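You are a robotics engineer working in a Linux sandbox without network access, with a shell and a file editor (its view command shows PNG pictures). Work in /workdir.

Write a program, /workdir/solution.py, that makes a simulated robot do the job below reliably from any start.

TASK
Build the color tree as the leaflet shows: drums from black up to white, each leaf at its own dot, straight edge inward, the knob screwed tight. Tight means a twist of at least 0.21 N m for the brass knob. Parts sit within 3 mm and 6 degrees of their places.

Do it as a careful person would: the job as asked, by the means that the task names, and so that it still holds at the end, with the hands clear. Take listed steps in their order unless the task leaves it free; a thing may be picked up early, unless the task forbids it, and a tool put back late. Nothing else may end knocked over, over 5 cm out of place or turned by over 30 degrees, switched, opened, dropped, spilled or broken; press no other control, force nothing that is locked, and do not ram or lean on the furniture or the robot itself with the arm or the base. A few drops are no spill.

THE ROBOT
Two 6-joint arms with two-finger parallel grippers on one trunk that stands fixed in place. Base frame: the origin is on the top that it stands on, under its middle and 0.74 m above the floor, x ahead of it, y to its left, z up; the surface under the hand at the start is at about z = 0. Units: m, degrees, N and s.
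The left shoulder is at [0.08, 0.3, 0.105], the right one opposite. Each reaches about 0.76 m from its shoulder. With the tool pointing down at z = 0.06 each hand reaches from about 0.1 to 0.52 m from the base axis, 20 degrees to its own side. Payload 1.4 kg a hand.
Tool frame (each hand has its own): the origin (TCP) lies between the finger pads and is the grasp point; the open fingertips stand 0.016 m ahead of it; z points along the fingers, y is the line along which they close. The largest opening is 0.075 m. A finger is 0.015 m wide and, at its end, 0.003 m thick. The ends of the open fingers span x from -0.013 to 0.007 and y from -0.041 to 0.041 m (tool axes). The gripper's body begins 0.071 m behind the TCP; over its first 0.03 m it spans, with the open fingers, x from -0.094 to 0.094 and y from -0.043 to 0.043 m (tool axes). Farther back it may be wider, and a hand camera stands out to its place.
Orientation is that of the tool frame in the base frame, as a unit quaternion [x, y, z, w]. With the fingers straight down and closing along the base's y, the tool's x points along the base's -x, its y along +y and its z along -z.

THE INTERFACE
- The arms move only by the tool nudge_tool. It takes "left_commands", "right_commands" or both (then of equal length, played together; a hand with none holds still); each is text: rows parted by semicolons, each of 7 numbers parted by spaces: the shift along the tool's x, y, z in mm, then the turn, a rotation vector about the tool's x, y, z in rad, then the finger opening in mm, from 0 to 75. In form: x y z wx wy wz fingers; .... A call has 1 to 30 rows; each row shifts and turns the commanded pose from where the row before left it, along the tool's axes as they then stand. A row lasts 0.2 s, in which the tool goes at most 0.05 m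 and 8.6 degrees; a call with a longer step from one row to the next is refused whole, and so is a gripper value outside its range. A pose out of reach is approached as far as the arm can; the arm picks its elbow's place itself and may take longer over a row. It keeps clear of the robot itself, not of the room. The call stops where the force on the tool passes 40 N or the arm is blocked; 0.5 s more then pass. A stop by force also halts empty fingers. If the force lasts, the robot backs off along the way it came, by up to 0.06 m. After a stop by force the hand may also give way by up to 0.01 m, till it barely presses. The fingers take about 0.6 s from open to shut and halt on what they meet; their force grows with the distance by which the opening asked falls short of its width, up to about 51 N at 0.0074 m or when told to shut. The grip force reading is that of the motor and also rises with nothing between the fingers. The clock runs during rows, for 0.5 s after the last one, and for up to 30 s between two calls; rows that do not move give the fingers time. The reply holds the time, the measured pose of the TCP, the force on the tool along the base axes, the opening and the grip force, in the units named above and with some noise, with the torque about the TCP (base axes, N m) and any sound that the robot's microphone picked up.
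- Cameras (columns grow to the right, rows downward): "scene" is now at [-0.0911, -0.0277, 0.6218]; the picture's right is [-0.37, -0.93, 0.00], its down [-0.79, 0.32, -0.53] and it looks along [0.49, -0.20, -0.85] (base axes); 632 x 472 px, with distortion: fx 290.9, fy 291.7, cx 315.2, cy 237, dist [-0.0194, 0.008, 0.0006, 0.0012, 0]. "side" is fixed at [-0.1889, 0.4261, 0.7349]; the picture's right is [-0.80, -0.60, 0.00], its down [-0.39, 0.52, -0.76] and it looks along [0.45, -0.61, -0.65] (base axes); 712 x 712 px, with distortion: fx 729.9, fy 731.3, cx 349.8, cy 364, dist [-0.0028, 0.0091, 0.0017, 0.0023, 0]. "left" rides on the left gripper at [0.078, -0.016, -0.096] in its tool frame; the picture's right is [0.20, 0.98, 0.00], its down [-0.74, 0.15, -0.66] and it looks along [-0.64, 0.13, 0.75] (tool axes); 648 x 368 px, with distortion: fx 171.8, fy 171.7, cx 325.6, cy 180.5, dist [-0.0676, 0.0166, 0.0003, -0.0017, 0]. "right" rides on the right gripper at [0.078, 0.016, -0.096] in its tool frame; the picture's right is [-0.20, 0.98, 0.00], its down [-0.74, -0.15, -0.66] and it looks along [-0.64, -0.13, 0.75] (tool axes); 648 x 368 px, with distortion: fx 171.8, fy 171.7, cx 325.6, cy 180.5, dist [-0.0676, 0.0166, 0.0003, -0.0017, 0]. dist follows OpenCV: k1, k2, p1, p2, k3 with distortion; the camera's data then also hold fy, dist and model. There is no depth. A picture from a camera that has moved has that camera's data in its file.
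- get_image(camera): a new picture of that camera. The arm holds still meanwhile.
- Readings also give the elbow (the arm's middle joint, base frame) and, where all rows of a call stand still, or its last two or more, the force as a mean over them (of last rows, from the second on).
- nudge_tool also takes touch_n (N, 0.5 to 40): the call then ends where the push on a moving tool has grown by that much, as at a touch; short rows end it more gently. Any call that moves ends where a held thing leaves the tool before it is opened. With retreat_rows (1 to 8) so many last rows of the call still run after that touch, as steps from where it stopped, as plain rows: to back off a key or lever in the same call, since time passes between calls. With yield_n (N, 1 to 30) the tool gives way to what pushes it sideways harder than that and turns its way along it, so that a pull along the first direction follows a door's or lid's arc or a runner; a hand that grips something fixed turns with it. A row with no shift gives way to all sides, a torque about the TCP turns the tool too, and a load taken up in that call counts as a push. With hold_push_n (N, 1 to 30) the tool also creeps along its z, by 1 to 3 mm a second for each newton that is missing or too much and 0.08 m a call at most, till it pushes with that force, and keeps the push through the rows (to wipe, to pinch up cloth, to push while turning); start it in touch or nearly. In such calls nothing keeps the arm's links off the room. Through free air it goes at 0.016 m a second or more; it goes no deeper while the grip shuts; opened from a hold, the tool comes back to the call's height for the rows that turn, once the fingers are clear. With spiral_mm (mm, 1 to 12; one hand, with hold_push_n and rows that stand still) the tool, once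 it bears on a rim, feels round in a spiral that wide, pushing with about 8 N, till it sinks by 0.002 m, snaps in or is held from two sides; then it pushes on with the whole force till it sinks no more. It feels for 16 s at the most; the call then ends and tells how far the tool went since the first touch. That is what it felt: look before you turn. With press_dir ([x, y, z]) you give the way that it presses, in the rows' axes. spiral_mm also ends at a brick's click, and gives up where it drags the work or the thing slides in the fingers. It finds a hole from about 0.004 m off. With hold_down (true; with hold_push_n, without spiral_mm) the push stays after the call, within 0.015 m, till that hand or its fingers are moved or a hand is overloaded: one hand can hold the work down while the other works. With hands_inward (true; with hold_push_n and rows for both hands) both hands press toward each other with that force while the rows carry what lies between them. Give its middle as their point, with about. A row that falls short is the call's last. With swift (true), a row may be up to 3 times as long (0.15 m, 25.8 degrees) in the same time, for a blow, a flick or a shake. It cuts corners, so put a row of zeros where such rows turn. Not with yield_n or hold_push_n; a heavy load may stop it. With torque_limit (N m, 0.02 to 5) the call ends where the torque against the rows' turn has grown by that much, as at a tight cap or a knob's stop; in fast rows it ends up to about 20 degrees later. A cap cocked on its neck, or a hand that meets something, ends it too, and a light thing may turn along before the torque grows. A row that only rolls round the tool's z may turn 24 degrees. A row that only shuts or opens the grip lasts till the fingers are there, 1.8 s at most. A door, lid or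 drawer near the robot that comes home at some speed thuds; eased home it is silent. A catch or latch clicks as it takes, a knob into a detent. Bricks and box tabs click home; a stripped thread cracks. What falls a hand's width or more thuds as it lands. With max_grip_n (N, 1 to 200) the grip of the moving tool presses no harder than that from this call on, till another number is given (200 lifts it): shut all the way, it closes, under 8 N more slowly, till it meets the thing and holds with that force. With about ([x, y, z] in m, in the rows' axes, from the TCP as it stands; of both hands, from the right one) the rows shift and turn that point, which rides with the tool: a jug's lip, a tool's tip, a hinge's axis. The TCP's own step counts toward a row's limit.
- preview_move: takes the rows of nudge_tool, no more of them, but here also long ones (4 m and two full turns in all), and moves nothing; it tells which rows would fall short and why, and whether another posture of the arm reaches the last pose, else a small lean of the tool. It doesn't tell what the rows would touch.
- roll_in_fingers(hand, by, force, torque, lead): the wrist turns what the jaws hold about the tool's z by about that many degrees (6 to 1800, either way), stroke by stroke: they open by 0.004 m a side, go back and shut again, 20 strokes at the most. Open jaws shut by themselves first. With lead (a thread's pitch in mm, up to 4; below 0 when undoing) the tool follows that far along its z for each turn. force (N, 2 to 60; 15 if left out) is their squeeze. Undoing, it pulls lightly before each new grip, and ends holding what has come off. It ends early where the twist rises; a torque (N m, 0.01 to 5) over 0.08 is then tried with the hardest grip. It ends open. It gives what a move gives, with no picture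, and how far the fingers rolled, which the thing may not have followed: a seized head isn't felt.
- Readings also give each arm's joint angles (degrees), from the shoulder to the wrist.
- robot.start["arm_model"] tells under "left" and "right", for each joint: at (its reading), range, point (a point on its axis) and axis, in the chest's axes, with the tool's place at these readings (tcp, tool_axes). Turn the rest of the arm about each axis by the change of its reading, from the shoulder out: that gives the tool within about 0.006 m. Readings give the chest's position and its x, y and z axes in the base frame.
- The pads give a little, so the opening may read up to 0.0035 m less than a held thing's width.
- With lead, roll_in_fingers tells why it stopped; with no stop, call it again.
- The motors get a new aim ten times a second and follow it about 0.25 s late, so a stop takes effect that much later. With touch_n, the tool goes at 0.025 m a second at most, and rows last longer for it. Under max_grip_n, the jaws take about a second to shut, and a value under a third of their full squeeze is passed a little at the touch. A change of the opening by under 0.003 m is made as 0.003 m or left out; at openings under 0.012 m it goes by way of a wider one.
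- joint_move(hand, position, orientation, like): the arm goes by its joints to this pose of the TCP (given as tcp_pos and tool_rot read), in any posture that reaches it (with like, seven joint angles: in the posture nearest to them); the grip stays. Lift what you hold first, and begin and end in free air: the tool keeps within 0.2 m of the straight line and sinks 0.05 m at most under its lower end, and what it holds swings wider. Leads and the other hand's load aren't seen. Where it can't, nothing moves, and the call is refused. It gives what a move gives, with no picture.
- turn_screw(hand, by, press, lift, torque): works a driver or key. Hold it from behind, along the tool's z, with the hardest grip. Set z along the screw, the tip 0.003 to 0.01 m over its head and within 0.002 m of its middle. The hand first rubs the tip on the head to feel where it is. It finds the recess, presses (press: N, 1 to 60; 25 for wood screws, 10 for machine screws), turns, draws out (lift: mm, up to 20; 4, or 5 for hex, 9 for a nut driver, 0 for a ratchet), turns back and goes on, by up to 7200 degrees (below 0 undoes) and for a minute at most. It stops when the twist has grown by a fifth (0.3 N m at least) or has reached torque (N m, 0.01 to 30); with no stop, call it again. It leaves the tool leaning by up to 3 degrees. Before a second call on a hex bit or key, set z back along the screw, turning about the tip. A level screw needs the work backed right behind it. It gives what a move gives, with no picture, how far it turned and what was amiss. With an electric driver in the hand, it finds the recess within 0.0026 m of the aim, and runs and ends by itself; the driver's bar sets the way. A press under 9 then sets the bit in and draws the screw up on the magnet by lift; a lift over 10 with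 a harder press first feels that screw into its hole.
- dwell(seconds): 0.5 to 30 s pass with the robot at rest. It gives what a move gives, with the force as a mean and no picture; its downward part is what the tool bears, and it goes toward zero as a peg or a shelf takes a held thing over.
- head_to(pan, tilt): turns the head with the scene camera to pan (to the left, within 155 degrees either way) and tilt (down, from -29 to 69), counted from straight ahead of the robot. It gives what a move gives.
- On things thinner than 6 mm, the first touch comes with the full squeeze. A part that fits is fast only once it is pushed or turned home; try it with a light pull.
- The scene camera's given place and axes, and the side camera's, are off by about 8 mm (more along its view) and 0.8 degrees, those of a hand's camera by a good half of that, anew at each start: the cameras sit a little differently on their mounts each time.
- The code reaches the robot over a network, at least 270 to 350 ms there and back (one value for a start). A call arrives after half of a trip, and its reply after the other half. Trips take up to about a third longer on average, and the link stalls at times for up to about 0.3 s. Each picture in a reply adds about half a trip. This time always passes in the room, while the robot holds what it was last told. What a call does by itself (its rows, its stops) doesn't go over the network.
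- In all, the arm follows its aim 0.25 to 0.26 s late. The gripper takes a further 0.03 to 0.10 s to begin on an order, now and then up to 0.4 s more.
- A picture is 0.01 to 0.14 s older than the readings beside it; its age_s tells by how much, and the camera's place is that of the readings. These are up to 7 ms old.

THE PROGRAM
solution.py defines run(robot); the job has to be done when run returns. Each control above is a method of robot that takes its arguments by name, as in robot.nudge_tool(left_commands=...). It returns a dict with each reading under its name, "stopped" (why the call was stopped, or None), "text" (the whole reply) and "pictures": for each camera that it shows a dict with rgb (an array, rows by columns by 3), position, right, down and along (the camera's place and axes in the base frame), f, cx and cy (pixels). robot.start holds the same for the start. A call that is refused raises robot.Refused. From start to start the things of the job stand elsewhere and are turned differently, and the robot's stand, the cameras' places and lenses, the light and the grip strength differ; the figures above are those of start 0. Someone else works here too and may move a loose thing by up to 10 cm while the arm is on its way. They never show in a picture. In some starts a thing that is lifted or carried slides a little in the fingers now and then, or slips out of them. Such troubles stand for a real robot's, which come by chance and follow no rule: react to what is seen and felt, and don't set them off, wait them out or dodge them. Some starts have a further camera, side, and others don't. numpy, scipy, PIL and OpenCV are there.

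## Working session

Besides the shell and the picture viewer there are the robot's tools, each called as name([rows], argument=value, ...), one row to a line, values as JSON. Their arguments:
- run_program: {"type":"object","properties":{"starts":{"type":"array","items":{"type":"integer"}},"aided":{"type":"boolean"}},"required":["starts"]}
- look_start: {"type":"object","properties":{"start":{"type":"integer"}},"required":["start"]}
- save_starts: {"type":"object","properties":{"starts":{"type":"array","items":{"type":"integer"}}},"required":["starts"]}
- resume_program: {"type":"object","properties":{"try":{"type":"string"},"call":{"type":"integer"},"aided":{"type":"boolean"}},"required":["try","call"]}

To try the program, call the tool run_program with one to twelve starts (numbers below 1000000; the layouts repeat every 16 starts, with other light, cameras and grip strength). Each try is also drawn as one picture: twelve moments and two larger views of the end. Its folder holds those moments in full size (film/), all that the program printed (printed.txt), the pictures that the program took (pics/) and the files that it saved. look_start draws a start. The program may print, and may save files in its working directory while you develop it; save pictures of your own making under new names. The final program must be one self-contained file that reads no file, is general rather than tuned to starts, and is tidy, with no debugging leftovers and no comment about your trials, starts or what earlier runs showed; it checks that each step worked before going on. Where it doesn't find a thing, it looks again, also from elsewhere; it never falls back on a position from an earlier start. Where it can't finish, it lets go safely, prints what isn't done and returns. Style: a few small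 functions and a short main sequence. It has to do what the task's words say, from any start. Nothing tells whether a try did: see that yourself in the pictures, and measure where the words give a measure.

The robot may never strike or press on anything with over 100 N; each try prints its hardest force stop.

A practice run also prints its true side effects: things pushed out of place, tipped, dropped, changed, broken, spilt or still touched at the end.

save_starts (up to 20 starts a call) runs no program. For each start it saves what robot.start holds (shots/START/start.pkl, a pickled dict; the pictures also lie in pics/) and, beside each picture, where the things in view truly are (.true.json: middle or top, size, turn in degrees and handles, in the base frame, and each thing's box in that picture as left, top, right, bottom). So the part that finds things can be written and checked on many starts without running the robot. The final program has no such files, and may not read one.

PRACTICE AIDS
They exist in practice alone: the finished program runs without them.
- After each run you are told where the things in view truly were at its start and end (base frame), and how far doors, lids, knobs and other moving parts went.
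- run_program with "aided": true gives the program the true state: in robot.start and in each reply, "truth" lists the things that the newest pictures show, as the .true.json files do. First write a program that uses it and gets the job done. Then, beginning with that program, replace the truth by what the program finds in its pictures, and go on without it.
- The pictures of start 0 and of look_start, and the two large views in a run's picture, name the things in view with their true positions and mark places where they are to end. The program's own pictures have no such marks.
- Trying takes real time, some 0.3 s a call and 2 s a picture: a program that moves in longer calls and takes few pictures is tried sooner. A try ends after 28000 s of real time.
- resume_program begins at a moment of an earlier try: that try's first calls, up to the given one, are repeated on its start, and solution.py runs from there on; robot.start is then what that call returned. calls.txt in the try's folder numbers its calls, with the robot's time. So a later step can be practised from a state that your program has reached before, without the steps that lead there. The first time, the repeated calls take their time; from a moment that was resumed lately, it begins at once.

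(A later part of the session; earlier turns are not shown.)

```bash
cd /workdir && cat src/e_belief* src/f_world* src/g_motion*
```

```text
# ---------------------------------------------------------------- what is known, and how well

def shifted(value, change):
    return value @ motion(change) if value.ndim == 2 else value + change


class Belief:
    """Named poses and offsets with one joint covariance: an extended Kalman filter."""

    def __init__(self):
        self.values, self.rows, self.cov = {}, {}, np.zeros((0, 0))

    def put(self, name, value, cov):
        if name not in self.rows:
            self.rows[name] = len(self.cov) + np.arange(len(cov))
            self.cov = np.pad(self.cov, (0, len(cov)))
        self.values[name] = value
        self.loosen(name, cov, keep=0)

    def loosen(self, name, cov, keep=1.0):
        rows = self.rows[name]
        self.cov[rows] *= np.reshape(keep, (-1, 1))
        self.cov[:, rows] *= keep
        self.cov[np.ix_(rows, rows)] += cov

    def slope(self, function):
        """The pose that a function makes of the values, and its change with each of them."""
        used = set()
        base = function(lambda name: used.add(name) or self.values[name])
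        slope = np.zeros((6, len(self.cov)))
        for name in used:
            varied = self.values | {name: shifted(self.values[name], 1e-6 * np.eye(len(self.rows[name])))}
            slope[:, self.rows[name]] = vector(inv(base) @ function(varied.get)).T / 1e-6
        return base, slope

    def doubt(self, function):
        slope = self.slope(function)[1]
        return slope @ self.cov @ slope.T

    def redefine(self, name, function):
        self.values[name], slope = self.slope(function)
        change = np.eye(len(self.cov))
        change[self.rows[name]] = slope
        self.cov = change @ self.cov @ change.T

    def observe(self, function, fit, noise):
        """Takes in a measurement of the function's pose."""
        before, change = self.values, np.zeros(len(self.cov))
        for _ in range(2):
            expected, slope = self.slope(function)
            share = self.cov @ slope.T @ inv(np.eye(6) + fit.information @ (slope @ self.cov @ slope.T + noise))
            change = share @ (fit.information @ (vector(inv(expected) @ fit.seen) + slope @ change) + fit.pull)
            self.values = {name: shifted(value, change[self.rows[name]]) for name, value in before.items()}
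        self.cov -= share @ fit.information @ slope @ self.cov
        self.cov = (self.cov + self.cov.T) / 2


class Trouble(Exception):
    """A step that did not work."""


class Defeat(Exception):
    """A step that is not worth trying again."""


class World:
    """The robot, the things found so far, and what each of them is fixed to."""

    def __init__(self, robot):
        self.robot, self.belief, self.parent, self.shade = robot, Belief(), {}, {}
        self.fences, self.chance = [], np.random.default_rng(0)
        self.home, self.weight, self.camera = None, 10, "scene"
        self.wariness, self.retakes, self.wound, self.tight = 0, dict.fromkeys(HUES, 0), 0, False
        self.arms = {side: Arm(self, side) for side in SIDE}
        self.add("head", View(robot.start["pictures"]["scene"]).given, spread(0, 0))
        self.add("scene eye", np.eye(4), spread([5, 5, 9], .6), "head")

    def add(self, name, local, cov, parent=None):
        self.belief.put(name, local, cov)
        self.parent[name] = parent

    def known(self, name):
        return name in (None, *SIDE) or name in self.parent and self.known(self.parent[name])

    def forget(self, name):
        """Gives up a thing's place; the arms keep off the spot where it stood till it is found again."""
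        if not self.parent[name]:
            self.fences += [solid for part in [name, *self.on(name)] for solid in KIT[part].solids(self.where(part))]
        del self.parent[name]

    def lose(self, name):
        """A round part that leaves the fingers on the rod slides down it; anything else has to be looked for."""
        if name in STACK and self.known("foot") and length(place(self.between("foot", name)())[:2]) < .006:
            self.add(name, pose(Z * landing(name)), spread([.5, .5, 3 if name == "knob" else 1], .5), "foot")
        else:
            self.forget(name)

    @contextlib.contextmanager
    def daring(self):
        """For a while, plans may come nearer to the robot than is sure to be allowed."""
        self.wariness -= .045
        yield
        self.wariness += .045

    def swap(self, a, b):
        for table in (self.belief.values, self.belief.rows, self.parent):
            table[a], table[b] = table[b], table[a]

    def where(self, name, get=None):
        get = get or self.belief.values.get
        if name in self.arms:
            return self.arms[name].tool(get)
        return self.where(self.parent[name], get) @ get(name) if self.parent[name] else get(name)

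    def between(self, frame, name):
        """The function that gives a thing's pose in another's frame."""
        return lambda get=None: (inv(self.where(frame, get)) if frame else np.eye(4)) @ self.where(name, get)

    def fasten(self, name, parent, doubt):
        self.belief.redefine(name, self.between(parent, name))
        self.belief.loosen(name, doubt)
        self.parent[name] = parent

    def solids(self, without=()):
        standing = [name for name in KIT if self.known(name) and name not in without]
        return HEAD_POLE + [solid for name in standing for solid in KIT[name].solids(self.where(name))]

    def on(self, parent):
        return [name for name in KIT if self.parent.get(name) == parent]

    def fence_in(self):
        """Keeps the arms high wherever they go beyond the stretch of the table that holds the kit."""
        across = [place(self.where(name))[1] for name in KIT if self.known(name)]
        left, right = max(*across, .3) + .13, min(*across, -.3) - .13
        self.fences = [block((-1, left, 0), (1, 2, .22)), block((-1, -2, 0), (1, right, .22))]

    def look(self, camera):
        reply = self.robot.get_image(camera=camera)
        view = View(reply["pictures"][camera])
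        view.camera = camera
        if camera == "scene":
            self.belief.values["head"] = view.given
        else:
            self.arms[camera].arrive(view.given @ inv(self.arms[camera].mount))
            self.arms[camera].mask(view)
        view.pose = self.where(camera + " eye")
        table = pose(self.open_spots(view, .03))
        view.white = np.median(view.tones(table, [np.zeros(3)]) if len(table) else view.tone, (0, 1))
        self.camera = camera
        debug_look(self, view, reply)  #DBG
        return view

    def hidden(self, view, points, without=()):
        bodies = [arm.body() for side, arm in self.arms.items() if side != view.camera]
        centres, radii = (np.concatenate(part) for part in zip(*bodies))
        return shadowed(place(view.pose), points, self.solids(without), centres, radii)

    def open_spots(self, view, step, height=0.0):
        """The free spots of the table within reach over which the view shows a point at that height."""
        spots = place(flat(*grid(np.arange(-.12, .6, step), np.arange(-.8, .8, step))))
        spots = spots[np.min([length(spots - arm_base(side)) for side in SIDE], 0) < .62]
        spots = spots[view.colours(spots + height * Z)[1]]
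        spots = spots[distance(spots, self.solids()) > .012]
        return spots[~self.hidden(view, spots + height * Z)]

    def outline(self, view, name, where):
        outline = KIT[name].outline(apply(inv(where), place(view.pose)))
        return outline[~self.hidden(view, apply(where, outline[:, :3] + .0005 * Z), [name])]

    def measure(self, view, name, outline, noise, least):
        """Fits an outline where the thing is expected and, if it matches well enough, learns from it."""
        seen = self.between(view.camera + " eye", name)
        view.pose = self.where(view.camera + " eye")
        fit = view.fit(outline, self.where(name), 2 * (self.belief.doubt(seen) + noise))
        fit.good = fit.match > least and fit.count >= 15
        debug_fit(self, view, name, fit, seen())  #DBG
        if fit.good:
            self.belief.observe(seen, fit, noise)
            view.pose = self.where(view.camera + " eye")
        return fit

    def sight(self, view, name, least=.15):
        noise = spread(.3, .1) if name == "foot" else spread(.6, .4)
        return self.measure(view, name, self.outline(view, name, self.where(name)), noise, least)

    def expect(self, view, name, least=.15):
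        """Sights a thing that has to be there, with the parts on it, and forgets its place if it is not."""
        rounds = [part for part in STACK if self.parent.get(part) == name]
        leaves = [part for part in HUES if self.parent.get(part) == name]
        fits = [self.sight(view, part, least) for part in [name] + rounds[-1:] + leaves]
        note("expect", name, sum(fit.match * fit.count for fit in fits) / max(1, sum(fit.count for fit in fits)))  #DBG
        if sum((fit.match - least) * fit.count for fit in fits) <= 0:
            self.forget(name)
            raise Trouble("the %s is not where it was" % title(name))


# ---------------------------------------------------------------- moving an arm

DRIFT = spread(.7, .17)
FRICTION = np.array([.35, .7, -.7, .7, .45, .35])
SETTLE = np.array([2.2, -2, 1.7, -1.4, 1.15, -.9, .65, -.4, 0])[:, None] * FRICTION
STIFFNESS = np.radians([80, 80, 80, 10, 10, 10])
REST = np.array([-20, -40, 85, 70, 90, 0.])


def read_pose(reply, side):
    return pose(reply[side + "_tcp_pos"], Rotation.from_quat(reply[side + "_tool_rot"]).as_matrix())


def blend(a, b, shares):
    """Poses on the straight way from a to b."""
    turned = Rotation.from_rotvec(np.outer(shares, vector(inv(a) @ b)[3:])).as_matrix()
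    return pose(place(a) + np.outer(shares, place(b) - place(a)), a[:3, :3] @ turned)


def paces(a, b, step):
    """Shares of the way between two poses, so that no row goes or turns too far."""
    v = vector(inv(a) @ b)
    count = int(max(length(v[:3]) / step, length(v[3:]) / min(.11, step * 6))) + 1
    return np.arange(1, count + 1) / count


class Arm:
    """Angles are those of the motors; poses are true ones, as far as the belief knows the arm's errors."""

    def __init__(self, world, side):
        self.world, self.side, start = world, side, world.robot.start
        self.aim = self.read = read_pose(start, side)
        self.angles = joints(side, self.read)
        self.mount = inv(self.read) @ View(start["pictures"][side]).given
        self.opening = self.width = start[side + "_gripper_width"]
        self.force, self.moment, self.calibrated_at = np.zeros(3), np.zeros(3), []
        world.belief.put(side + " errors", np.r_[np.zeros(7), .1, .05, .4, .5, 0],
                         np.diag(np.r_[[2] * 6, 0, .1, .1, .2, .3, 0]) ** 2)
        world.belief.put(side, np.eye(4), DRIFT)
        world.add(side + " eye", self.mount, spread(4, .45), side)

    @property
    def load(self):
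        return next((name for name in KIT if self.world.parent.get(name) == self.side), None)

    @property
    def other(self):
        return self.world.arms[OTHER[self.side]]

    def bent(self, angles, get=None):
        errors = (get or self.world.belief.values.get)(self.side + " errors")
        return angles + errors[..., :6] + errors[..., 6:] * weight_torques(self.side, angles)

    def tool(self, get=None):
        get = get or self.world.belief.values.get
        return links(self.side, self.bent(self.angles, get))[-1] @ get(self.side)

    def solve(self, poses):
        angles = joints(self.side, poses @ inv(self.world.belief.values[self.side]))
        return 2 * angles - self.bent(angles)

    def body(self, angles=None, opening=None, load=NO_BALLS):
        angles = self.angles if angles is None else angles
        return body(self.side, self.bent(angles), 1000 * (self.width if opening is None else opening), load)

    def mask(self, view):
        back = inv(self.world.belief.values[self.side + " eye"])
        view.cover(apply(back, PALM), 2)
        for sign in (1, -1):
            for part in ([FINGER_TIP, FINGER_BACK[:3], FINGER_PAD[:3]], [FINGER_BACK[2:], FINGER_PAD[2:], FINGER_ROOT]):
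                view.cover(apply(back, finger(np.vstack(part), self.width, sign)), 2)

    def arrive(self, read):
        """Takes in a new reading; what was learnt about the last place fades with the way gone."""
        moved = vector(inv(self.read) @ read)
        keep = np.exp(-length(moved[:3]) / .1 - length(moved[3:]) / .5)
        belief = self.world.belief
        belief.values[self.side] = motion(keep * vector(belief.values[self.side]))
        belief.loosen(self.side, (1 - keep ** 2) * DRIFT, keep)
        self.read, self.angles = read, joints(self.side, read)

    def hear(self, reply):
        """Takes in a reply; where the robot has shied from itself, the next plans keep farther off."""
        for side, arm in self.world.arms.items():
            arm.arrive(read_pose(reply, side))
            arm.width = reply[side + "_gripper_width"]
            arm.force, arm.moment = (np.array(reply[side + kind]) for kind in ("_contact_force", "_moment"))
        debug_reply(self, reply)  #DBG
        barred = "out of reach" in reply["text"]
        if reply["stopped"] or barred:
            self.aim = self.read
        for arm in self.world.arms.values():
            if arm.load and arm.width < .0015:
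                lost = arm.load
                self.world.lose(lost)
                raise Trouble("the %s slipped out of the fingers" % title(lost))
        if barred:
            self.world.wariness += np.clip(self.gap_to_robot(*self.body()), 0, .02)
            raise Trouble("the %s arm cannot get there" % self.side)

    def commands(self, poses):
        steps = vector(inv(np.concatenate([[self.aim], poses[:-1]])) @ poses) * [1000, 1000, 1000, 1, 1, 1]
        rows = [" ".join(f"{v:.6f}" for v in (*step, min(1000 * self.opening, 75))) for step in steps]
        return {self.side + "_commands": ";".join(rows)}

    def play(self, path, **options):
        """Runs through motor angles, one set a row; tells whether it got to the end."""
        poses = links(self.side, np.clip(path, *LIMITS.T))[-1]
        for part in np.split(poses, range(30, len(poses), 30)):
            reply = self.world.robot.nudge_tool(**self.commands(part), **options)
            self.aim = part[-1]
            self.hear(reply)
            if reply["stopped"]:
                return False
        return True

    def line(self, goal, step=.015):
        target = links(self.side, self.solve(goal))[-1]
        return joints(self.side, blend(self.aim, target, paces(self.aim, target, step)))

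    def finish(self, path, settle, trust=.008):
        """A fading wiggle at the end frees the joints from their friction, so the aim's own error shows."""
        done = self.play(np.vstack([path, path[-1] + SETTLE]) if settle else path)
        if settle and trust and (length(self.force) > 9 or length(self.moment) > 1):
            self.aim = self.read
            raise Trouble("the %s arm touches something" % self.side)
        if done and settle and length(place(self.aim) - place(self.read)) < trust:
            self.aim = blend(self.aim, self.read, [.7])[0]
        return done

    def go(self, goal, settle=True, step=.015):
        """Goes straight to a pose and tells how far from it the tool came to rest."""
        self.finish(self.line(goal, step), settle)
        return length(place(self.tool()) - place(goal))

    def reach(self, goal):
        """Makes sure that the tool has got to a pose that it has just gone to."""
        if length(place(self.tool()) - place(goal)) > .0025 and self.go(goal) > .005:
            raise Trouble("the %s hand is held up" % self.side)

    def straining(self, poses, force, spot=np.zeros(3)):
        """The motor angles at which the soft joints put a force on a spot of the tool that is at the poses."""
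        angles = self.solve(poses)
        return angles + torques(self.side, links(self.side, angles), apply(poses, spot), force) / STIFFNESS

    def press(self, goal, force, spot=np.zeros(3), step=.004):
        target = links(self.side, self.straining(goal, force, spot))[-1]
        self.finish(joints(self.side, blend(self.aim, target, paces(self.aim, target, step))), True, trust=0)

    def grip(self, opening, force=200):
        self.opening = opening
        self.play([joints(self.side, self.aim)] * 4, max_grip_n=force)

    def gap_to_robot(self, centres, radii, other=None):
        """The least gap of the arm's balls to the stands, its own upper arm and the other arm."""
        stout = radii + .012 * (radii > .025)
        gaps = [(distance(centres, STANDS) - stout)[..., 8:].min(-1), ball_gap(centres, stout, *self.other.body(other)),
                ball_gap(centres[..., 13:, :], stout[13:], centres[..., 2:5, :], radii[2:5])]
        return np.min(gaps, 0) - self.world.wariness

    def clearance(self, angles, opening=None, load=None, without=(), other=None, over_table=999):
        """The least gap of the arm and its load to the things, the table and the robot."""
        if load is None:
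            load = carried(self.load, self.world.belief.values[self.load]) if self.load else NO_BALLS
        centres, radii = self.body(angles, opening, load)
        gaps = distance(centres, self.world.solids([*without, self.load]) + self.world.fences)
        gaps = np.minimum(gaps, np.where(np.arange(len(radii)) < over_table, centres[..., 2], 1))
        return np.minimum((gaps - radii)[..., 2:].min(-1), self.gap_to_robot(centres, radii, other))

    def ease(self, poses, opening, without=(), load=None):
        """How comfortable poses are while the other arm rests: 1 is easy, and below 0 they won't do."""
        angles = self.solve(poses)
        score = np.minimum(slack(angles) - 2, 10) / 10
        fine = score > 0
        gaps = self.clearance(angles[fine], opening, load, without, other=REST, over_table=22)
        score[fine] = np.minimum(score[fine], (gaps - .004) / .02)
        return score

    def facing(self, spot):
        return bearing(spot - arm_base(self.side))

    def sweep(self, corners, step=.035):
        """Motor angles along straight stretches in joint space, with a halt at each corner."""
        path = []
        for a, b in zip(corners, corners[1:]):
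            poses = links(self.side, np.linspace(a, b, 9))[-1]
            count = int(8 * np.max(np.linalg.norm(vector(inv(poses[:-1]) @ poses[1:]).reshape(8, 2, 3), axis=2)
                                   / [step, .125])) + 1
            path += [*np.linspace(a, b, count + 1)[1:], b]

    def route(self, goal):
        """The shortest clear way among a number that fold the arm more or less at both ends, or None."""
        ends = np.array([joints(self.side, self.aim), goal])
        folded = np.c_[ends[:, :1], np.tile(REST[1:], (2, 1))]
        share, scatter = self.world.chance.uniform(size=(2, 400, 2, 1))
        vias = ends + share * (folded - ends) + scatter * self.world.chance.normal(0, 12, (400, 2, 6))
        ways = [ends] + [np.vstack([ends[0], via, goal]) for via in vias[slack(vias).min(1) > 2]]
        ways.sort(key=lambda way: length(np.diff(way, axis=0) * [1, 1, 1, .5, .5, .3]).sum())
        opening = max(self.opening, self.width)
        spots, gaps = place(links(self.side, ends)[-1]), self.clearance(ends, opening)
        for margin, way in itertools.product((.025, .01), ways):
            path = self.sweep(way, .02)
            away = length(place(links(self.side, path)[-1])[:, None] - spots)
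            if (self.clearance(path, opening) > np.minimum((gaps - .003 + 8 * margin * away).min(1), margin)).all():
                return way

    def travel(self, goal, settle=True):
        """Goes through free air to a pose or to motor angles."""
        corners = self.route(self.solve(goal) if goal.ndim == 2 else goal)
        if corners is None:
            raise Trouble("no clear way for the %s arm" % self.side)
        if not self.finish(self.sweep(corners), settle, trust=.03):
            raise Trouble("the %s arm was stopped" % self.side)

    def may_approach(self, goal, way=.06):
        """Asks the robot whether it would let the hand come to a pose along its fingers."""
        self.other.rest()
        corners = self.route(self.solve(backed(goal, way)))
        if corners is None:
            return False
        path = [np.linspace(a, b, 9)[1:] for a, b in zip(corners, corners[1:])] + [self.solve(goal) + SETTLE[:2]]
        poses = links(self.side, np.clip(np.vstack(path), *LIMITS.T))[-1]
        return "fall short" not in self.world.robot.preview_move(**self.commands(poses))["text"]

    def rest(self, swing=0):
        angles = REST + [swing, 0, 0, 0, 0, 0]
        if np.abs(self.angles - angles).max() > 4:
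            self.travel(angles, settle=False)


def carried(name, local):
    balls = KIT[name].balls
    return np.c_[apply(local, balls[:, :3]), balls[:, 3]]


def ball_gap(centres, radii, others, other_radii):
    apart = length(centres[..., :, None, :] - others[..., None, :, :])
    return (apart - radii[:, None] - other_radii).min((-1, -2))
```

```bash
cd /workdir && cat src/h1_find* src/h2_look* src/z_main*
```

```text
# ---------------------------------------------------------------- finding the things in a picture

OBLIQUE_EYE = np.array([.4, 0, .6])


def scatter(tones):
    return np.abs(tones - np.median(tones, 1, keepdims=True)).sum(-1).mean(-1)


def tints(view, poses, points):
    """The two colour axes at a thing's points, with the grey table as white."""
    return (view.tones(poses, points) - view.white) * [0, 1, 1]


def warmth(view, poses, points):
    """From 0 to 1, how much the points have the colour of wood or brass."""
    tint, wood = tints(view, poses, points), unit(chroma(WOOD))
    return np.clip((tint @ wood - 1.5 * length(np.cross(tint, wood))) / .15, 0, 1)


def facing_eye(view, spots):
    return pose(spots, turn(Z, bearing(place(view.pose) - spots)))


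def combined(poses, changes):
    return (poses[:, None] @ changes).reshape(-1, 4, 4)


def foot_chances(world, view):
    """Poses of the foot and their scores: first by its rim, then by the dots that its leaves leave in sight."""
    poses = facing_eye(view, world.open_spots(view, .005, FOOT_TOP))
    rims = view.scan(Round(FOOT_RADIUS, FOOT_TOP, .001, 0, WOOD).outline(OBLIQUE_EYE), poses, .006)
    solids = [solid for name in world.on("foot") for solid in KIT[name].solids(world.belief.values[name])]
    poses = combined(poses[np.argsort(-rims)[:1]], flat(0, 0, np.arange(0, 360, 4)))
    shifts, dots = flat(*grid(*[np.arange(-.009, .01, .003)] * 2)), KIT["foot"].outline(None)[::2]
    scores = [view.scan(dots[~shadowed(apply(inv(where), place(view.pose)), dots[:, :3], solids)], where @ shifts, .004)
              for where in poses]
    return combined(poses, shifts), np.ravel(scores) + rims.max(initial=0) - .72


def leaflet_chances(world, view):
    poses = combined(pose(world.open_spots(view, .009)), flat(0, 0, np.arange(-24, 25, 4)))
    poses = poses[place(poses)[:, 0] > place(world.where("foot"))[0]]
    return poses, view.scan(KIT["leaflet"].outline(None), poses, .007) - .3


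def holder_chances(world, view):
    (deep, wide), top = Holder.half, Holder.height
    fronts = pose(world.open_spots(view, .004, top))
    fronts = fronts[warmth(view, fronts, [(0, -.005, top), (0, .005, top)]).min(1) > .5]
    poses = combined(fronts, flat(0, 0, np.arange(-60, 61, 3)) @ pose(X * (deep - .008)))
    poses = poses[warmth(view, poses, [(.009 - deep, y, top) for y in (-.08, -.04, .04, .08)]).mean(1) > .6]
    rim = np.vstack([line((-deep, -wide, 0), (-deep, wide, 0), -X, 8)]
                    + [line((-deep, side * wide, 0), (0, side * wide, 0), side * Y, 4) for side in (1, -1)])
    inner, outer = (np.array([warmth(view, poses, rim[:, :3] + way * rim[:, 6:9] + z * Z) for z in (0, top)])
                    for way in (-.005, .005))
    return poses, inner.mean((0, 2)) - outer.min(0).mean(1) - .68


def round_chances(world, view, name):
    """A drum is known by the dark hole in its plain top, the disc and the knob by their colour."""
    part = KIT[name]
    top = ring(Z * part.height, .6 * part.radius, 8)[:, :3]
    poses = facing_eye(view, world.open_spots(view, .003, part.height))
    if name in DRUMS:
        hole = ring(Z * part.height, .002, 4)[:, :3]
        mark = np.minimum(view.tones(poses, top)[..., 0].min(1) - view.tones(poses, hole)[..., 0].min(1), .7)
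    else:
        mark = .7 * warmth(view, poses, top).mean(1)
    poses, mark, outline = poses[mark > .1], mark[mark > .1], part.outline(OBLIQUE_EYE)
    around = outline[:32, :3] + .008 * outline[:32, 6:9]
    unrest = .5 * scatter(view.tones(poses, top)) + .4 * scatter(view.tones(poses, around) * [.3, 1, 1])
    return poses, view.scan(outline, poses, .0035) + .4 * mark - unrest - .4 * warmth(view, poses, around).mean(1) - .6


def chances(world, view, name):
    """Poses at which the view may show a thing, and their scores, which are above 0 where it does."""
    if isinstance(KIT[name], Round):
        return round_chances(world, view, name)
    return {"foot": foot_chances, "leaflet": leaflet_chances}.get(name, holder_chances)(world, view)


def adopt(world, view, name, where):
    """Believes that a thing stands where a picture shows it, as far as that camera's pose can be trusted."""
    seen = inv(view.pose) @ where

    def on_table(get):
        eye = world.where(view.camera + " eye", get)
        ray = place(eye @ pose(place(seen))) - place(eye)
        return pose(place(eye) - ray * place(eye)[..., 2:] / ray[..., 2:], turn(Z, yaw(eye @ seen)))

    world.add(name, where, spread(0, 0))
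    world.belief.redefine(name, on_table)
    world.belief.loosen(name, spread([3, 3, .2], [.1, .1, 0 if isinstance(KIT[name], Round) else 2.5]))
    world.sight(view, name)
    if name == "foot":
        world.home = place(world.where(name))


def hue_votes(world, view):
    """For each place in the holders and each hue, how well the straight edge there shows that hue."""
    edge_points = line((0, 0, .02), (0, 0, .125), X, 20)[:, :3]
    leans, hues, votes = pose(turn=turn(X, np.arange(-6, 6.1, .5))), unit(chroma(list(HUES.values()))), []
    for holder, place_in_holder in LEAF_PLACES:
        stand = world.where(holder) @ place_in_holder
        shown = view.colours(apply(stand, edge_points))[1] & ~world.hidden(view, apply(stand, edge_points - .003 * X))
        tint = tints(view, stand @ leans, edge_points)[:, shown, None]
        likeness = (tint * hues).sum(-1) - length(np.cross(tint, hues))
        votes.append((np.maximum(likeness, 0) / (length(tint) + .15)).sum(1).max(0) / len(edge_points))
    return np.array(votes)


def name_leaves(world, votes):
    for hue, index in zip(HUES, linear_sum_assignment(-votes.T)[1]):
        holder, place_in_holder = LEAF_PLACES[index]
        world.add(hue, place_in_holder, spread([1, .4, .5], [3, 1, .5]), holder)


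def missing(world):
    return [name for name in KIT if name not in world.parent]


def recognise(world, view):
    """Adopts the missing things that a picture shows; the drums' names follow their brightness."""
    for name in missing(world):
        if name in HUES: continue  #DBG
        poses, scores = chances(world, view, name)
        debug_chances(world, view, name, poses, scores)  #DBG
        if scores.max(initial=0) > 0:
            adopt(world, view, name, poses[scores.argmax()])
            if name in DRUMS:
                top = view.tones(world.where(name)[None], ring(Z * KIT[name].height, .011, 12)[:, :3])
                world.shade.setdefault(name, np.median(top[..., 0]) - view.white[0])
        elif name == "foot":
            return


# ---------------------------------------------------------------- looking and calibrating

def viewpoints(arm, spot, near, far, without=()):
    """Easy tool poses whose camera has a clear view of a spot."""
    uniform = arm.world.chance.uniform
    poses = tool(np.zeros(3), arm.facing(spot) + uniform(-60, 60, 800), uniform(10, 50, 800))
    rays = unit(np.c_[uniform(-.5, .5, 800), uniform(-.65, -.3, 800), np.ones(800)]) * uniform(near, far, (800, 1))
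    poses = pose(spot - place(poses @ arm.mount @ pose(rays))) @ poses
    poses = poses[(arm.ease(poses, arm.opening) > .6) & (place(poses)[:, 2] > .08)]
    poses = poses[arm.clearance(arm.solve(poses)) > .03]
    blocked = shadowed(spot, place(poses @ arm.mount), arm.world.solids(without))
    return poses[~blocked]


def fit_fingers(arm, view):
    view.free[2:-2, 2:-2] = 1
    return arm.world.measure(view, arm.side, finger_outline(arm.width), spread(.3, .05), .2).good


def calibrate(world, arm):
    """Learns the arm's errors from its fingers and from the foot's dots, seen from five different sides."""
    arm.other.rest()
    poses = viewpoints(arm, place(world.where("foot")) + Z * FOOT_TOP, .2, .3, ["foot"])
    angles, seen = arm.solve(poses), arm.calibrated_at
    while len(seen) < 5:
        best = np.argmax(length(angles[:, None] - seen).min(1) if seen else -length(angles - arm.angles))
        arm.opening = (.075, .03)[len(seen) % 2]
        arm.travel(poses[best])
        view = world.look(arm.side)
        world.expect(view, "foot")
        fit_fingers(arm, view)
        seen.append(angles[best])


def scene_views(world):
    """Pictures of the whole table, with the arms and the head turned another way for each."""
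    for swing, pan in ((0, 0), (45, -20), (-45, 20)):
        for arm in world.arms.values():
            arm.rest(swing)
        world.robot.head_to(pan=pan, tilt=62)
        yield world.look("scene")


def hand_views(world):
    """Closer pictures of the table around each arm's base."""
    for heading in (0, -70, 70, 130):
        for arm in world.arms.values():
            spot = arm_base(arm.side) * [1, 1, 0] + turn(Z, -heading * SIDE[arm.side]) @ X * .15
            arm.other.rest()
            poses = viewpoints(arm, spot, .2, .35)
            if len(poses):
                arm.travel(poses[unit(place(poses @ arm.mount) - spot)[:, 2].argmax()])
                yield world.look(arm.side)


def search(world, names, views):
    """Looks through the views until the named things are found."""
    while set(names) & set(missing(world)):
        view = next(views, None)
        if view is None:
            raise Defeat("cannot find the " + ", ".join(title(name) for name in missing(world)))
        recognise(world, view)
    if names:
        world.fence_in()


def views_nearest_first(world):
    return itertools.chain(map(world.look, {world.camera: 0, "scene": 0}), scene_views(world), hand_views(world))


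def confirm(world, name):
    """Makes sure that a part is where it is believed to be, by one of the first few views."""
    if not any(world.sight(view, name).good for view in itertools.islice(views_nearest_first(world), 5)):
        world.forget(name)
        raise Trouble("the %s is not in its place" % title(name))


def sort_drums(world):
    """Gives the drums their names by their brightness."""
    for a, b in itertools.combinations(DRUMS, 2):
        if world.shade[a] > world.shade[b]:
            world.swap(a, b)
            world.shade[a], world.shade[b] = world.shade[b], world.shade[a]


def read_hues(world):
    """Names the leaves anew, from the scene camera and from a close look at each holder."""
    votes = hue_votes(world, next(scene_views(world)))
    for holder in HOLDERS:
        spot = apply(world.where(holder), (-.025, 0, .07))
        arm = min(world.arms.values(), key=lambda arm: length(spot - arm_base(arm.side)))
        arm.other.rest()
        poses = viewpoints(arm, spot, .15, .25, world.on(holder))
        if len(poses):
            arm.travel(poses[(unit(spot - place(poses @ arm.mount)) @ world.where(holder)[:3, 0]).argmax()])
            view = world.look(arm.side)
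            if not world.sight(view, holder).good:
                world.forget(holder)
                raise Trouble("the %s is not where it was" % holder)
            votes += 2 * hue_votes(world, view)
    note("votes", (votes * 100).round())  #DBG
    name_leaves(world, votes)


# ---------------------------------------------------------------- the job

FURNISHINGS = ["foot", "leaflet", *HOLDERS]


def back_off(world):
    """Opens each empty hand and draws it back from whatever it is near; a load is lifted off what it touches."""
    for arm in sorted(world.arms.values(), key=lambda arm: bool(arm.load)):
        with contextlib.suppress(Trouble):
            if arm.load:
                balls = carried(arm.load, world.where(arm.load))
                if (distance(balls[:, :3], world.solids([arm.load])) < balls[:, 3]).any():
                    arm.go(raised(arm.tool(), .035), settle=False)
            elif arm.clearance(arm.angles) < .015:
                arm.grip(max(arm.opening, min(arm.width + .015, .075)))
                arm.go(backed(arm.tool(), .05), settle=False)


def persist(world, step, *arguments, needs=KIT):
    """Does a step; after trouble it backs off, looks for what is lost, and goes on from what then holds."""
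    world.wariness = 0
    for tries_left in range(5, -1, -1):
        try:
            search(world, needs, views_nearest_first(world))
            return step(world, *arguments)
        except (Trouble, world.robot.Refused) as trouble:
            say("TROUBLE", str(trouble)[:90])  #DBG
            back_off(world)
            if not tries_left:
                raise Defeat(trouble)


def first_look(world):
    for arm in world.arms.values():
        arm.go(tool(place(arm.tool()) * [1, 1, 0] + .24 * Z, arm.facing(place(arm.tool())), 35), False, .03)
    name_leaves(world, np.eye(len(HUES)))
    search(world, FURNISHINGS, scene_views(world))


def survey(world):
    persist(world, first_look, needs=[])
    for arm in world.arms.values():
        persist(world, calibrate, arm, needs=FURNISHINGS)
    persist(world, read_hues, needs=FURNISHINGS)
    persist(world, sort_drums)


def leaf_step(world):
    """Sets the next leaf, or turns the foot toward where it can be set."""
    hue, setter, angle = next_leaf(world)
    note("next", hue, setter.side, angle)  #DBG
    if angle:
        turn_foot(world, angle)
    else:
        plant(world, hue, setter)


def set_leaves(world):
    for _ in range(50):
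        if not leaves_to_set(world):
            return
        persist(world, leaf_step)
    raise Defeat("the leaves do not all go in")


def clear_hands(world):
    for arm in world.arms.values():
        if arm.load:
            set_down(arm)
    for arm in world.arms.values():
        arm.rest()


def report(world):
    undone = ["the %s is not in its place" % title(name) for name in [*STACK, *HUES]
              if world.parent.get(name) != "foot" or name in HUES and misfit(world, name) > .003]
    undone += [] if world.tight else ["the knob is not tight"]
    print("Not done: " + "; ".join(undone) if undone else "The colour tree is built.")


def run(robot):
    world = World(robot)
    try:
        survey(world)
        note("surveyed", debug_survey(world))  #DBG
        for drum in DRUMS:
            persist(world, stack, drum)
        set_leaves(world)
        persist(world, stack, "disc")
        persist(world, stack, "knob")
        persist(world, tighten)
    except Defeat as defeat:
        print("Giving up:", defeat)
    with contextlib.suppress(Defeat):
        persist(world, clear_hands, needs=[])
    debug_end(world)  #DBG
    report(world)
```

```bash
cd /workdir && cat src/i_rounds*
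```

```text
# ---------------------------------------------------------------- the drums, the disc and the knob

PINCH, SLANTS = np.array([0, 0, .013]), np.arange(-110, 111, 10)
THREAD_PITCH, TIGHT, KNOB_OPENING = .00125, .35, .045


def pinch(name, spot, heading, lean):
    """Tool poses that pinch a round part standing at the spot, the fingertips clear of what it stands on."""
    lowest = .002 + .003 * np.cos(np.radians(lean)) + .007 * np.abs(np.sin(np.radians(lean)))
    return raised(tool(spot, heading, lean), np.maximum(lowest, KIT[name].height / 2 - .002)) @ pose(-PINCH)


def jaws_for(name):
    return min(2 * KIT[name].radius + .02, .075)


def pinch_ease(arm, name, spot, leans):
    """How easily an arm pinches a part on the table or the rod, by lean and by the heading's slant."""
    lean, slant = grid(leans, SLANTS)
    poses, without = pinch(name, spot, arm.facing(spot) + slant, lean), [name]
    ends = poses, backed(poses, .06)
    if spot[2] > FOOT_TOP:
        ends, without = (raised(poses, .02), raised(poses, -.025)), ["foot", *STACK]
    ease = np.min([arm.ease(end, jaws_for(name), without, NO_BALLS) for end in ends], 0)
    return np.where(ease > 0, ease * (1 - np.abs(slant) / 400), ease).reshape(len(leans), -1)


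def ranked(world, spot, leans, scores_for):
    """The pinches with a score above 0 as (score, arm, heading, lean), the best first."""
    plans = [(score, arm, arm.facing(spot) + slant, lean) for arm in world.arms.values()
             for score, lean, slant in zip(scores_for(arm).ravel(), *grid(leans, SLANTS)) if score > 0]
    return sorted(plans, key=lambda plan: -plan[0])


def carrying_pinches(world, name, spot):
    """The pinches with which a part at the spot can go straight onto the rod."""
    leans, liking = np.arange(5, 46, 5), {"black": 40, "dark grey": 40}.get(name, 20)

    def scores_for(arm):
        at_rod = pinch_ease(arm, name, apply(world.where("foot"), Z * ROD_TOP), leans).max(1, keepdims=True)
        ease = np.minimum(pinch_ease(arm, name, spot, leans), at_rod)
        return (ease > .15) * (ease + 1 - np.abs(leans[:, None] - liking) / 60)

    return ranked(world, spot, leans, scores_for)


def awkward_pinches(world, name, spot):
    """Any pinches for a part at the spot, also those so near the robot that it may not allow them."""
    leans = np.arange(-55, 46, 5)
    scores = {arm: pinch_ease(arm, name, spot, leans) for arm in world.arms.values()}
    with world.daring():
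        for arm in scores:
            scores[arm] = (pinch_ease(arm, name, spot, leans) > 0) * (scores[arm] + 2 - np.abs(leans[:, None]) / 200)
    return ranked(world, spot, leans, scores.get)


def first_allowed(name, spot, pinches):
    for score, arm, heading, lean in pinches:
        arm.opening = jaws_for(name)
        if arm.may_approach(pinch(name, spot, heading, lean)):
            note("carry", name, score, arm.side, lean, heading)  #DBG
            return arm, heading, lean
        note("barred", name, score, arm.side, lean, heading)  #DBG


def doubt_drum(world, view, name):
    """How much better than its own the outline of the next lighter drum fits, which differs in height."""
    where = world.where(name)
    doubt = 2 * (world.belief.doubt(world.between(view.camera + " eye", name)) + spread(1.5, .4))
    own, other = (view.fit(KIT[drum].outline(apply(inv(where), place(view.pose))), where, doubt).match
                  for drum in DRUMS[DRUMS.index(name):][:2])
    note("twin", name, own, other)  #DBG
    return other - own


def take_round(name, arm, heading, lean):
    world, doubt = arm.world, 0
    grip = lambda: pinch(name, place(world.where(name)), heading, lean)
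    arm.travel(backed(grip(), .06))
    for way in (.025, 0):
        view = world.look(arm.side)
        if name in DRUMS[:-1]:
            doubt += doubt_drum(world, view, name)
        world.belief.loosen(name, spread([2, 2, 0], 0))
        world.expect(view, name, .2)
        arm.go(backed(grip(), way))
    if name in DRUMS[:-1]:
        lighter = DRUMS[DRUMS.index(name) + 1]
        if doubt > .06 + .5 * abs(world.shade[lighter] - world.shade[name]):
            world.swap(name, lighter)
            raise Trouble("two drums were mixed up")
    world.expect(world.look(arm.side), name, .12)
    arm.reach(grip())
    arm.grip(0)
    note("grip", name, arm.width, mm(inv(grip()) @ arm.tool()))  #DBG
    if abs(arm.width - 2 * KIT[name].radius + .0015) > .003:
        world.forget(name)
        raise Trouble("the fingers missed the " + title(name))
    world.fasten(name, arm.side, spread([1.5, 1.5, .5], 1))
    world.sight(world.look(arm.side), name)
    arm.go(raised(backed(arm.tool(), .035), .02), settle=False)


def set_down(arm, suits=lambda spot: True):
    """Stands the part in the hand on the nearest free spot of the table that suits."""
    world, name = arm.world, arm.load
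    spots = place(flat(*grid(np.arange(.14, .36, .03), np.arange(-.33, .34, .03))))
    spots = spots[distance(spots, world.solids([name])) > .05]
    opening = arm.width + .02
    for spot in spots[np.argsort(length(spots - place(arm.tool())))]:
        poses = holding(arm, spot + .001 * Z, arm.facing(spot) + np.array([0, 20, -20, 40, -40, 60, -60]))
        ease = np.minimum(arm.ease(poses, opening, [name], NO_BALLS), arm.ease(backed(poses, .04), opening))
        if ease.max() > .3 and suits(spot) and arm.may_approach(poses[ease.argmax()], .04):
            arm.travel(backed(poses[ease.argmax()], .04))
            arm.go(poses[ease.argmax()])
            world.add(name, flat(*spot[:2], yaw(world.where(name))), spread([3, 3, .2], [.1, .1, 0]))
            arm.grip(opening)
            return arm.go(backed(arm.tool(), .06), settle=False)
    raise Trouble("no room to set down the " + title(name))


def fetch_round(world, name):
    """Takes a part so that it can go on the rod; from an awkward place it is first moved to an easier one."""
    for _ in range(3):
        spot = place(world.where(name))
        plan = first_allowed(name, spot, carrying_pinches(world, name, spot)[:12])
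        if plan:
            return take_round(name, *plan)
        plan = first_allowed(name, spot, awkward_pinches(world, name, spot)[:200])
        say("aside", name, plan and (plan[0].side, round(plan[1]), plan[2]))  #DBG
        if not plan:
            break
        take_round(name, *plan)
        set_down(plan[0], lambda spot: any(other[0] > 1.3 for other in carrying_pinches(world, name, spot)))
        confirm(world, name)
    raise Trouble("no arm reaches the " + title(name))


def holding(arm, spot, heading):
    """The tool poses that hold the part in the hand upright with its underside at a spot."""
    back = inv(arm.world.belief.values[arm.load])
    return pose(spot, turn(Z, heading - bearing(np.cross(back[:3, 1], Z)))) @ back


def on_axis(arm, height, heading):
    return holding(arm, apply(arm.world.where("foot"), Z * height), heading)


def height_on_rod(world, name):
    return place(world.between("foot", name)())[2]


def easy_headings(arm, poses_for):
    """The longest unbroken run of headings at which the arm works at the rod's tip with ease."""
    headings = arm.facing(place(arm.world.where("foot"))) + np.arange(-90, 91, 5)
    ease = np.min([arm.ease(raised(poses_for(headings), up), .045, ["foot", *STACK], NO_BALLS) for up in (0, .025)], 0)
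    runs = [run[1:] for run in np.split(np.r_[0, headings], 1 + np.flatnonzero(ease < .3))]
    return max(runs, key=len)


def onto_rod(arm, heading):
    """Brings the hole of the part in the hand onto the tip of the rod."""
    world, name = arm.world, arm.load
    arm.travel(on_axis(arm, ROD_TOP + .025, heading))
    for attempt in range(4):
        world.belief.loosen(name, spread(2, 2))
        for height in (.006, .004):
            view = world.look(arm.side)
            world.expect(view, "foot")
            world.sight(view, name)
            arm.go(on_axis(arm, ROD_TOP + height, heading))
        shift = pose(np.r_[world.chance.normal(size=2), 0] * .0007 * attempt)
        arm.press(shift @ on_axis(arm, ROD_TOP - .007, heading), -Z, PINCH, .003)
        note("onto", name, mm(world.between("foot", name)()))  #DBG
        if height_on_rod(world, name) < ROD_TOP - .003:
            return
        say("missed rod", name, mm(world.between("foot", name)()))  #DBG
        arm.go(on_axis(arm, ROD_TOP + .012, heading))
    raise Trouble("the %s does not go onto the rod" % title(name))


def holder_of(world, name):
    return world.arms.get(world.parent[name])


def thread(arm):
    """Threads the part in the hand onto the rod and lets it go as low as the hand can."""
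    world, name = arm.world, arm.load
    headings = easy_headings(arm, lambda headings: on_axis(arm, ROD_TOP, headings))
    heading = headings.mean() if len(headings) else arm.facing(place(world.where("foot")))
    onto_rod(arm, heading)
    lowest = ROD_TOP - .065 / np.cos(np.radians(180 - tilt(arm.tool()))) - KIT[name].height / 2
    with contextlib.suppress(Trouble):
        arm.go(on_axis(arm, max(lowest, landing(name)) + .001, heading), settle=name == "knob", step=.008)
    note("low", name, (place(arm.tool()) * 1000).round())  #DBG
    world.add(name, pose(Z * landing(name)), spread([.5, .5, 1], .5), "foot")
    arm.grip(2 * KIT[name].radius + .012)
    arm.go(raised(arm.tool(), ROD_TOP + .04 - place(arm.tool())[2]), settle=False)


def stack(world, name):
    """Brings a drum, the disc or the knob onto the rod."""
    if not world.parent[name]:
        fetch_round(world, name)
    if holder_of(world, name):
        thread(holder_of(world, name))
    confirm(world, name)


def plan_stroke(world, grip, angle):
    """The free arm, lean and first heading for the longest part of a turn about the rod, and that part."""
    plans = []
    for arm, lean in itertools.product(world.arms.values(), range(20, 46, 5)):
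        easy = easy_headings(arm, lambda headings: grip(headings, lean))
        if len(easy) > 2 and not arm.load:
            part = np.clip(angle, -np.ptp(easy), np.ptp(easy))
            far = length(place(world.where("foot")) - arm_base(arm.side))
            score = abs(part) + .1 * np.ptp(easy) - .2 * lean - 200 * far
            plans.append((score, arm, lean, easy.mean() - part / 2, part))
    if not plans:
        raise Trouble("no arm can work at the rod's tip")
    return max(plans, key=lambda plan: plan[0])[1:]


def twist(arm, grip, headings):
    """One stroke on the knob; once it may bear on the disc, the twist is read every few degrees."""
    world = arm.world
    arm.reach(grip(headings[0]))
    arm.grip(0)
    if abs(arm.width - 2 * KIT["knob"].radius + .0015) > .003:
        raise Trouble("the fingers missed the knob")
    path = arm.straining(grip(headings), -1.5 * Z, PINCH)
    seated = landing("knob") - THREAD_PITCH * world.wound / 360 <= seat_height("knob")
    for part in np.array_split(path, len(path) // 2 if seated else 1):
        done = arm.play(np.vstack([part, part[-1:]]))
        world.tight = arm.moment[2] > TIGHT
        note("step", arm.moment[2], arm.force, arm.width * 1000)  #DBG
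        if world.tight or not done:
            break
    turned = wrap(headings[0] - bearing(np.cross(arm.tool()[:3, 1], Z)))
    world.wound += turned
    height = max(landing("knob") - THREAD_PITCH * world.wound / 360, seat_height("knob"))
    world.add("knob", pose(Z * height), spread([.5, .5, 1], .5), "foot")
    arm.go(grip(headings[0] - turned), settle=False)
    arm.grip(KNOB_OPENING)
    note("twist", turned, world.wound, world.tight)  #DBG
    return turned


def tighten(world):
    """Turns the knob, grip after grip, till it holds against a twist well above the one asked for."""
    knob_grip = lambda headings, lean: pinch("knob", place(world.where("knob")), headings, lean)
    arm, lean, heading, swing = plan_stroke(world, knob_grip, -90)
    grip = lambda headings: knob_grip(headings, lean)
    say("tighten", arm.side, lean, heading, swing)  #DBG
    arm.other.rest()
    arm.opening = KNOB_OPENING
    arm.travel(raised(grip(heading), .03))
    for _ in range(2):
        world.expect(world.look(arm.side), "foot")
        arm.go(grip(heading))
    while not world.tight:
        if world.wound > 7.5 * 360:
            raise Defeat("the knob does not get tight")
        turned = twist(arm, grip, np.linspace(heading, heading + swing, 19))
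        if turned < 1 and not world.tight:
            raise Trouble("the knob does not turn")
        arm.finish(arm.solve(grip(np.linspace(heading - turned, heading, 15))), True)
    say("tight", world.wound, arm.moment[2])  #DBG
    debug_probe(arm, grip, heading)  #DBG
    arm.go(raised(arm.tool(), .03), settle=False)
```

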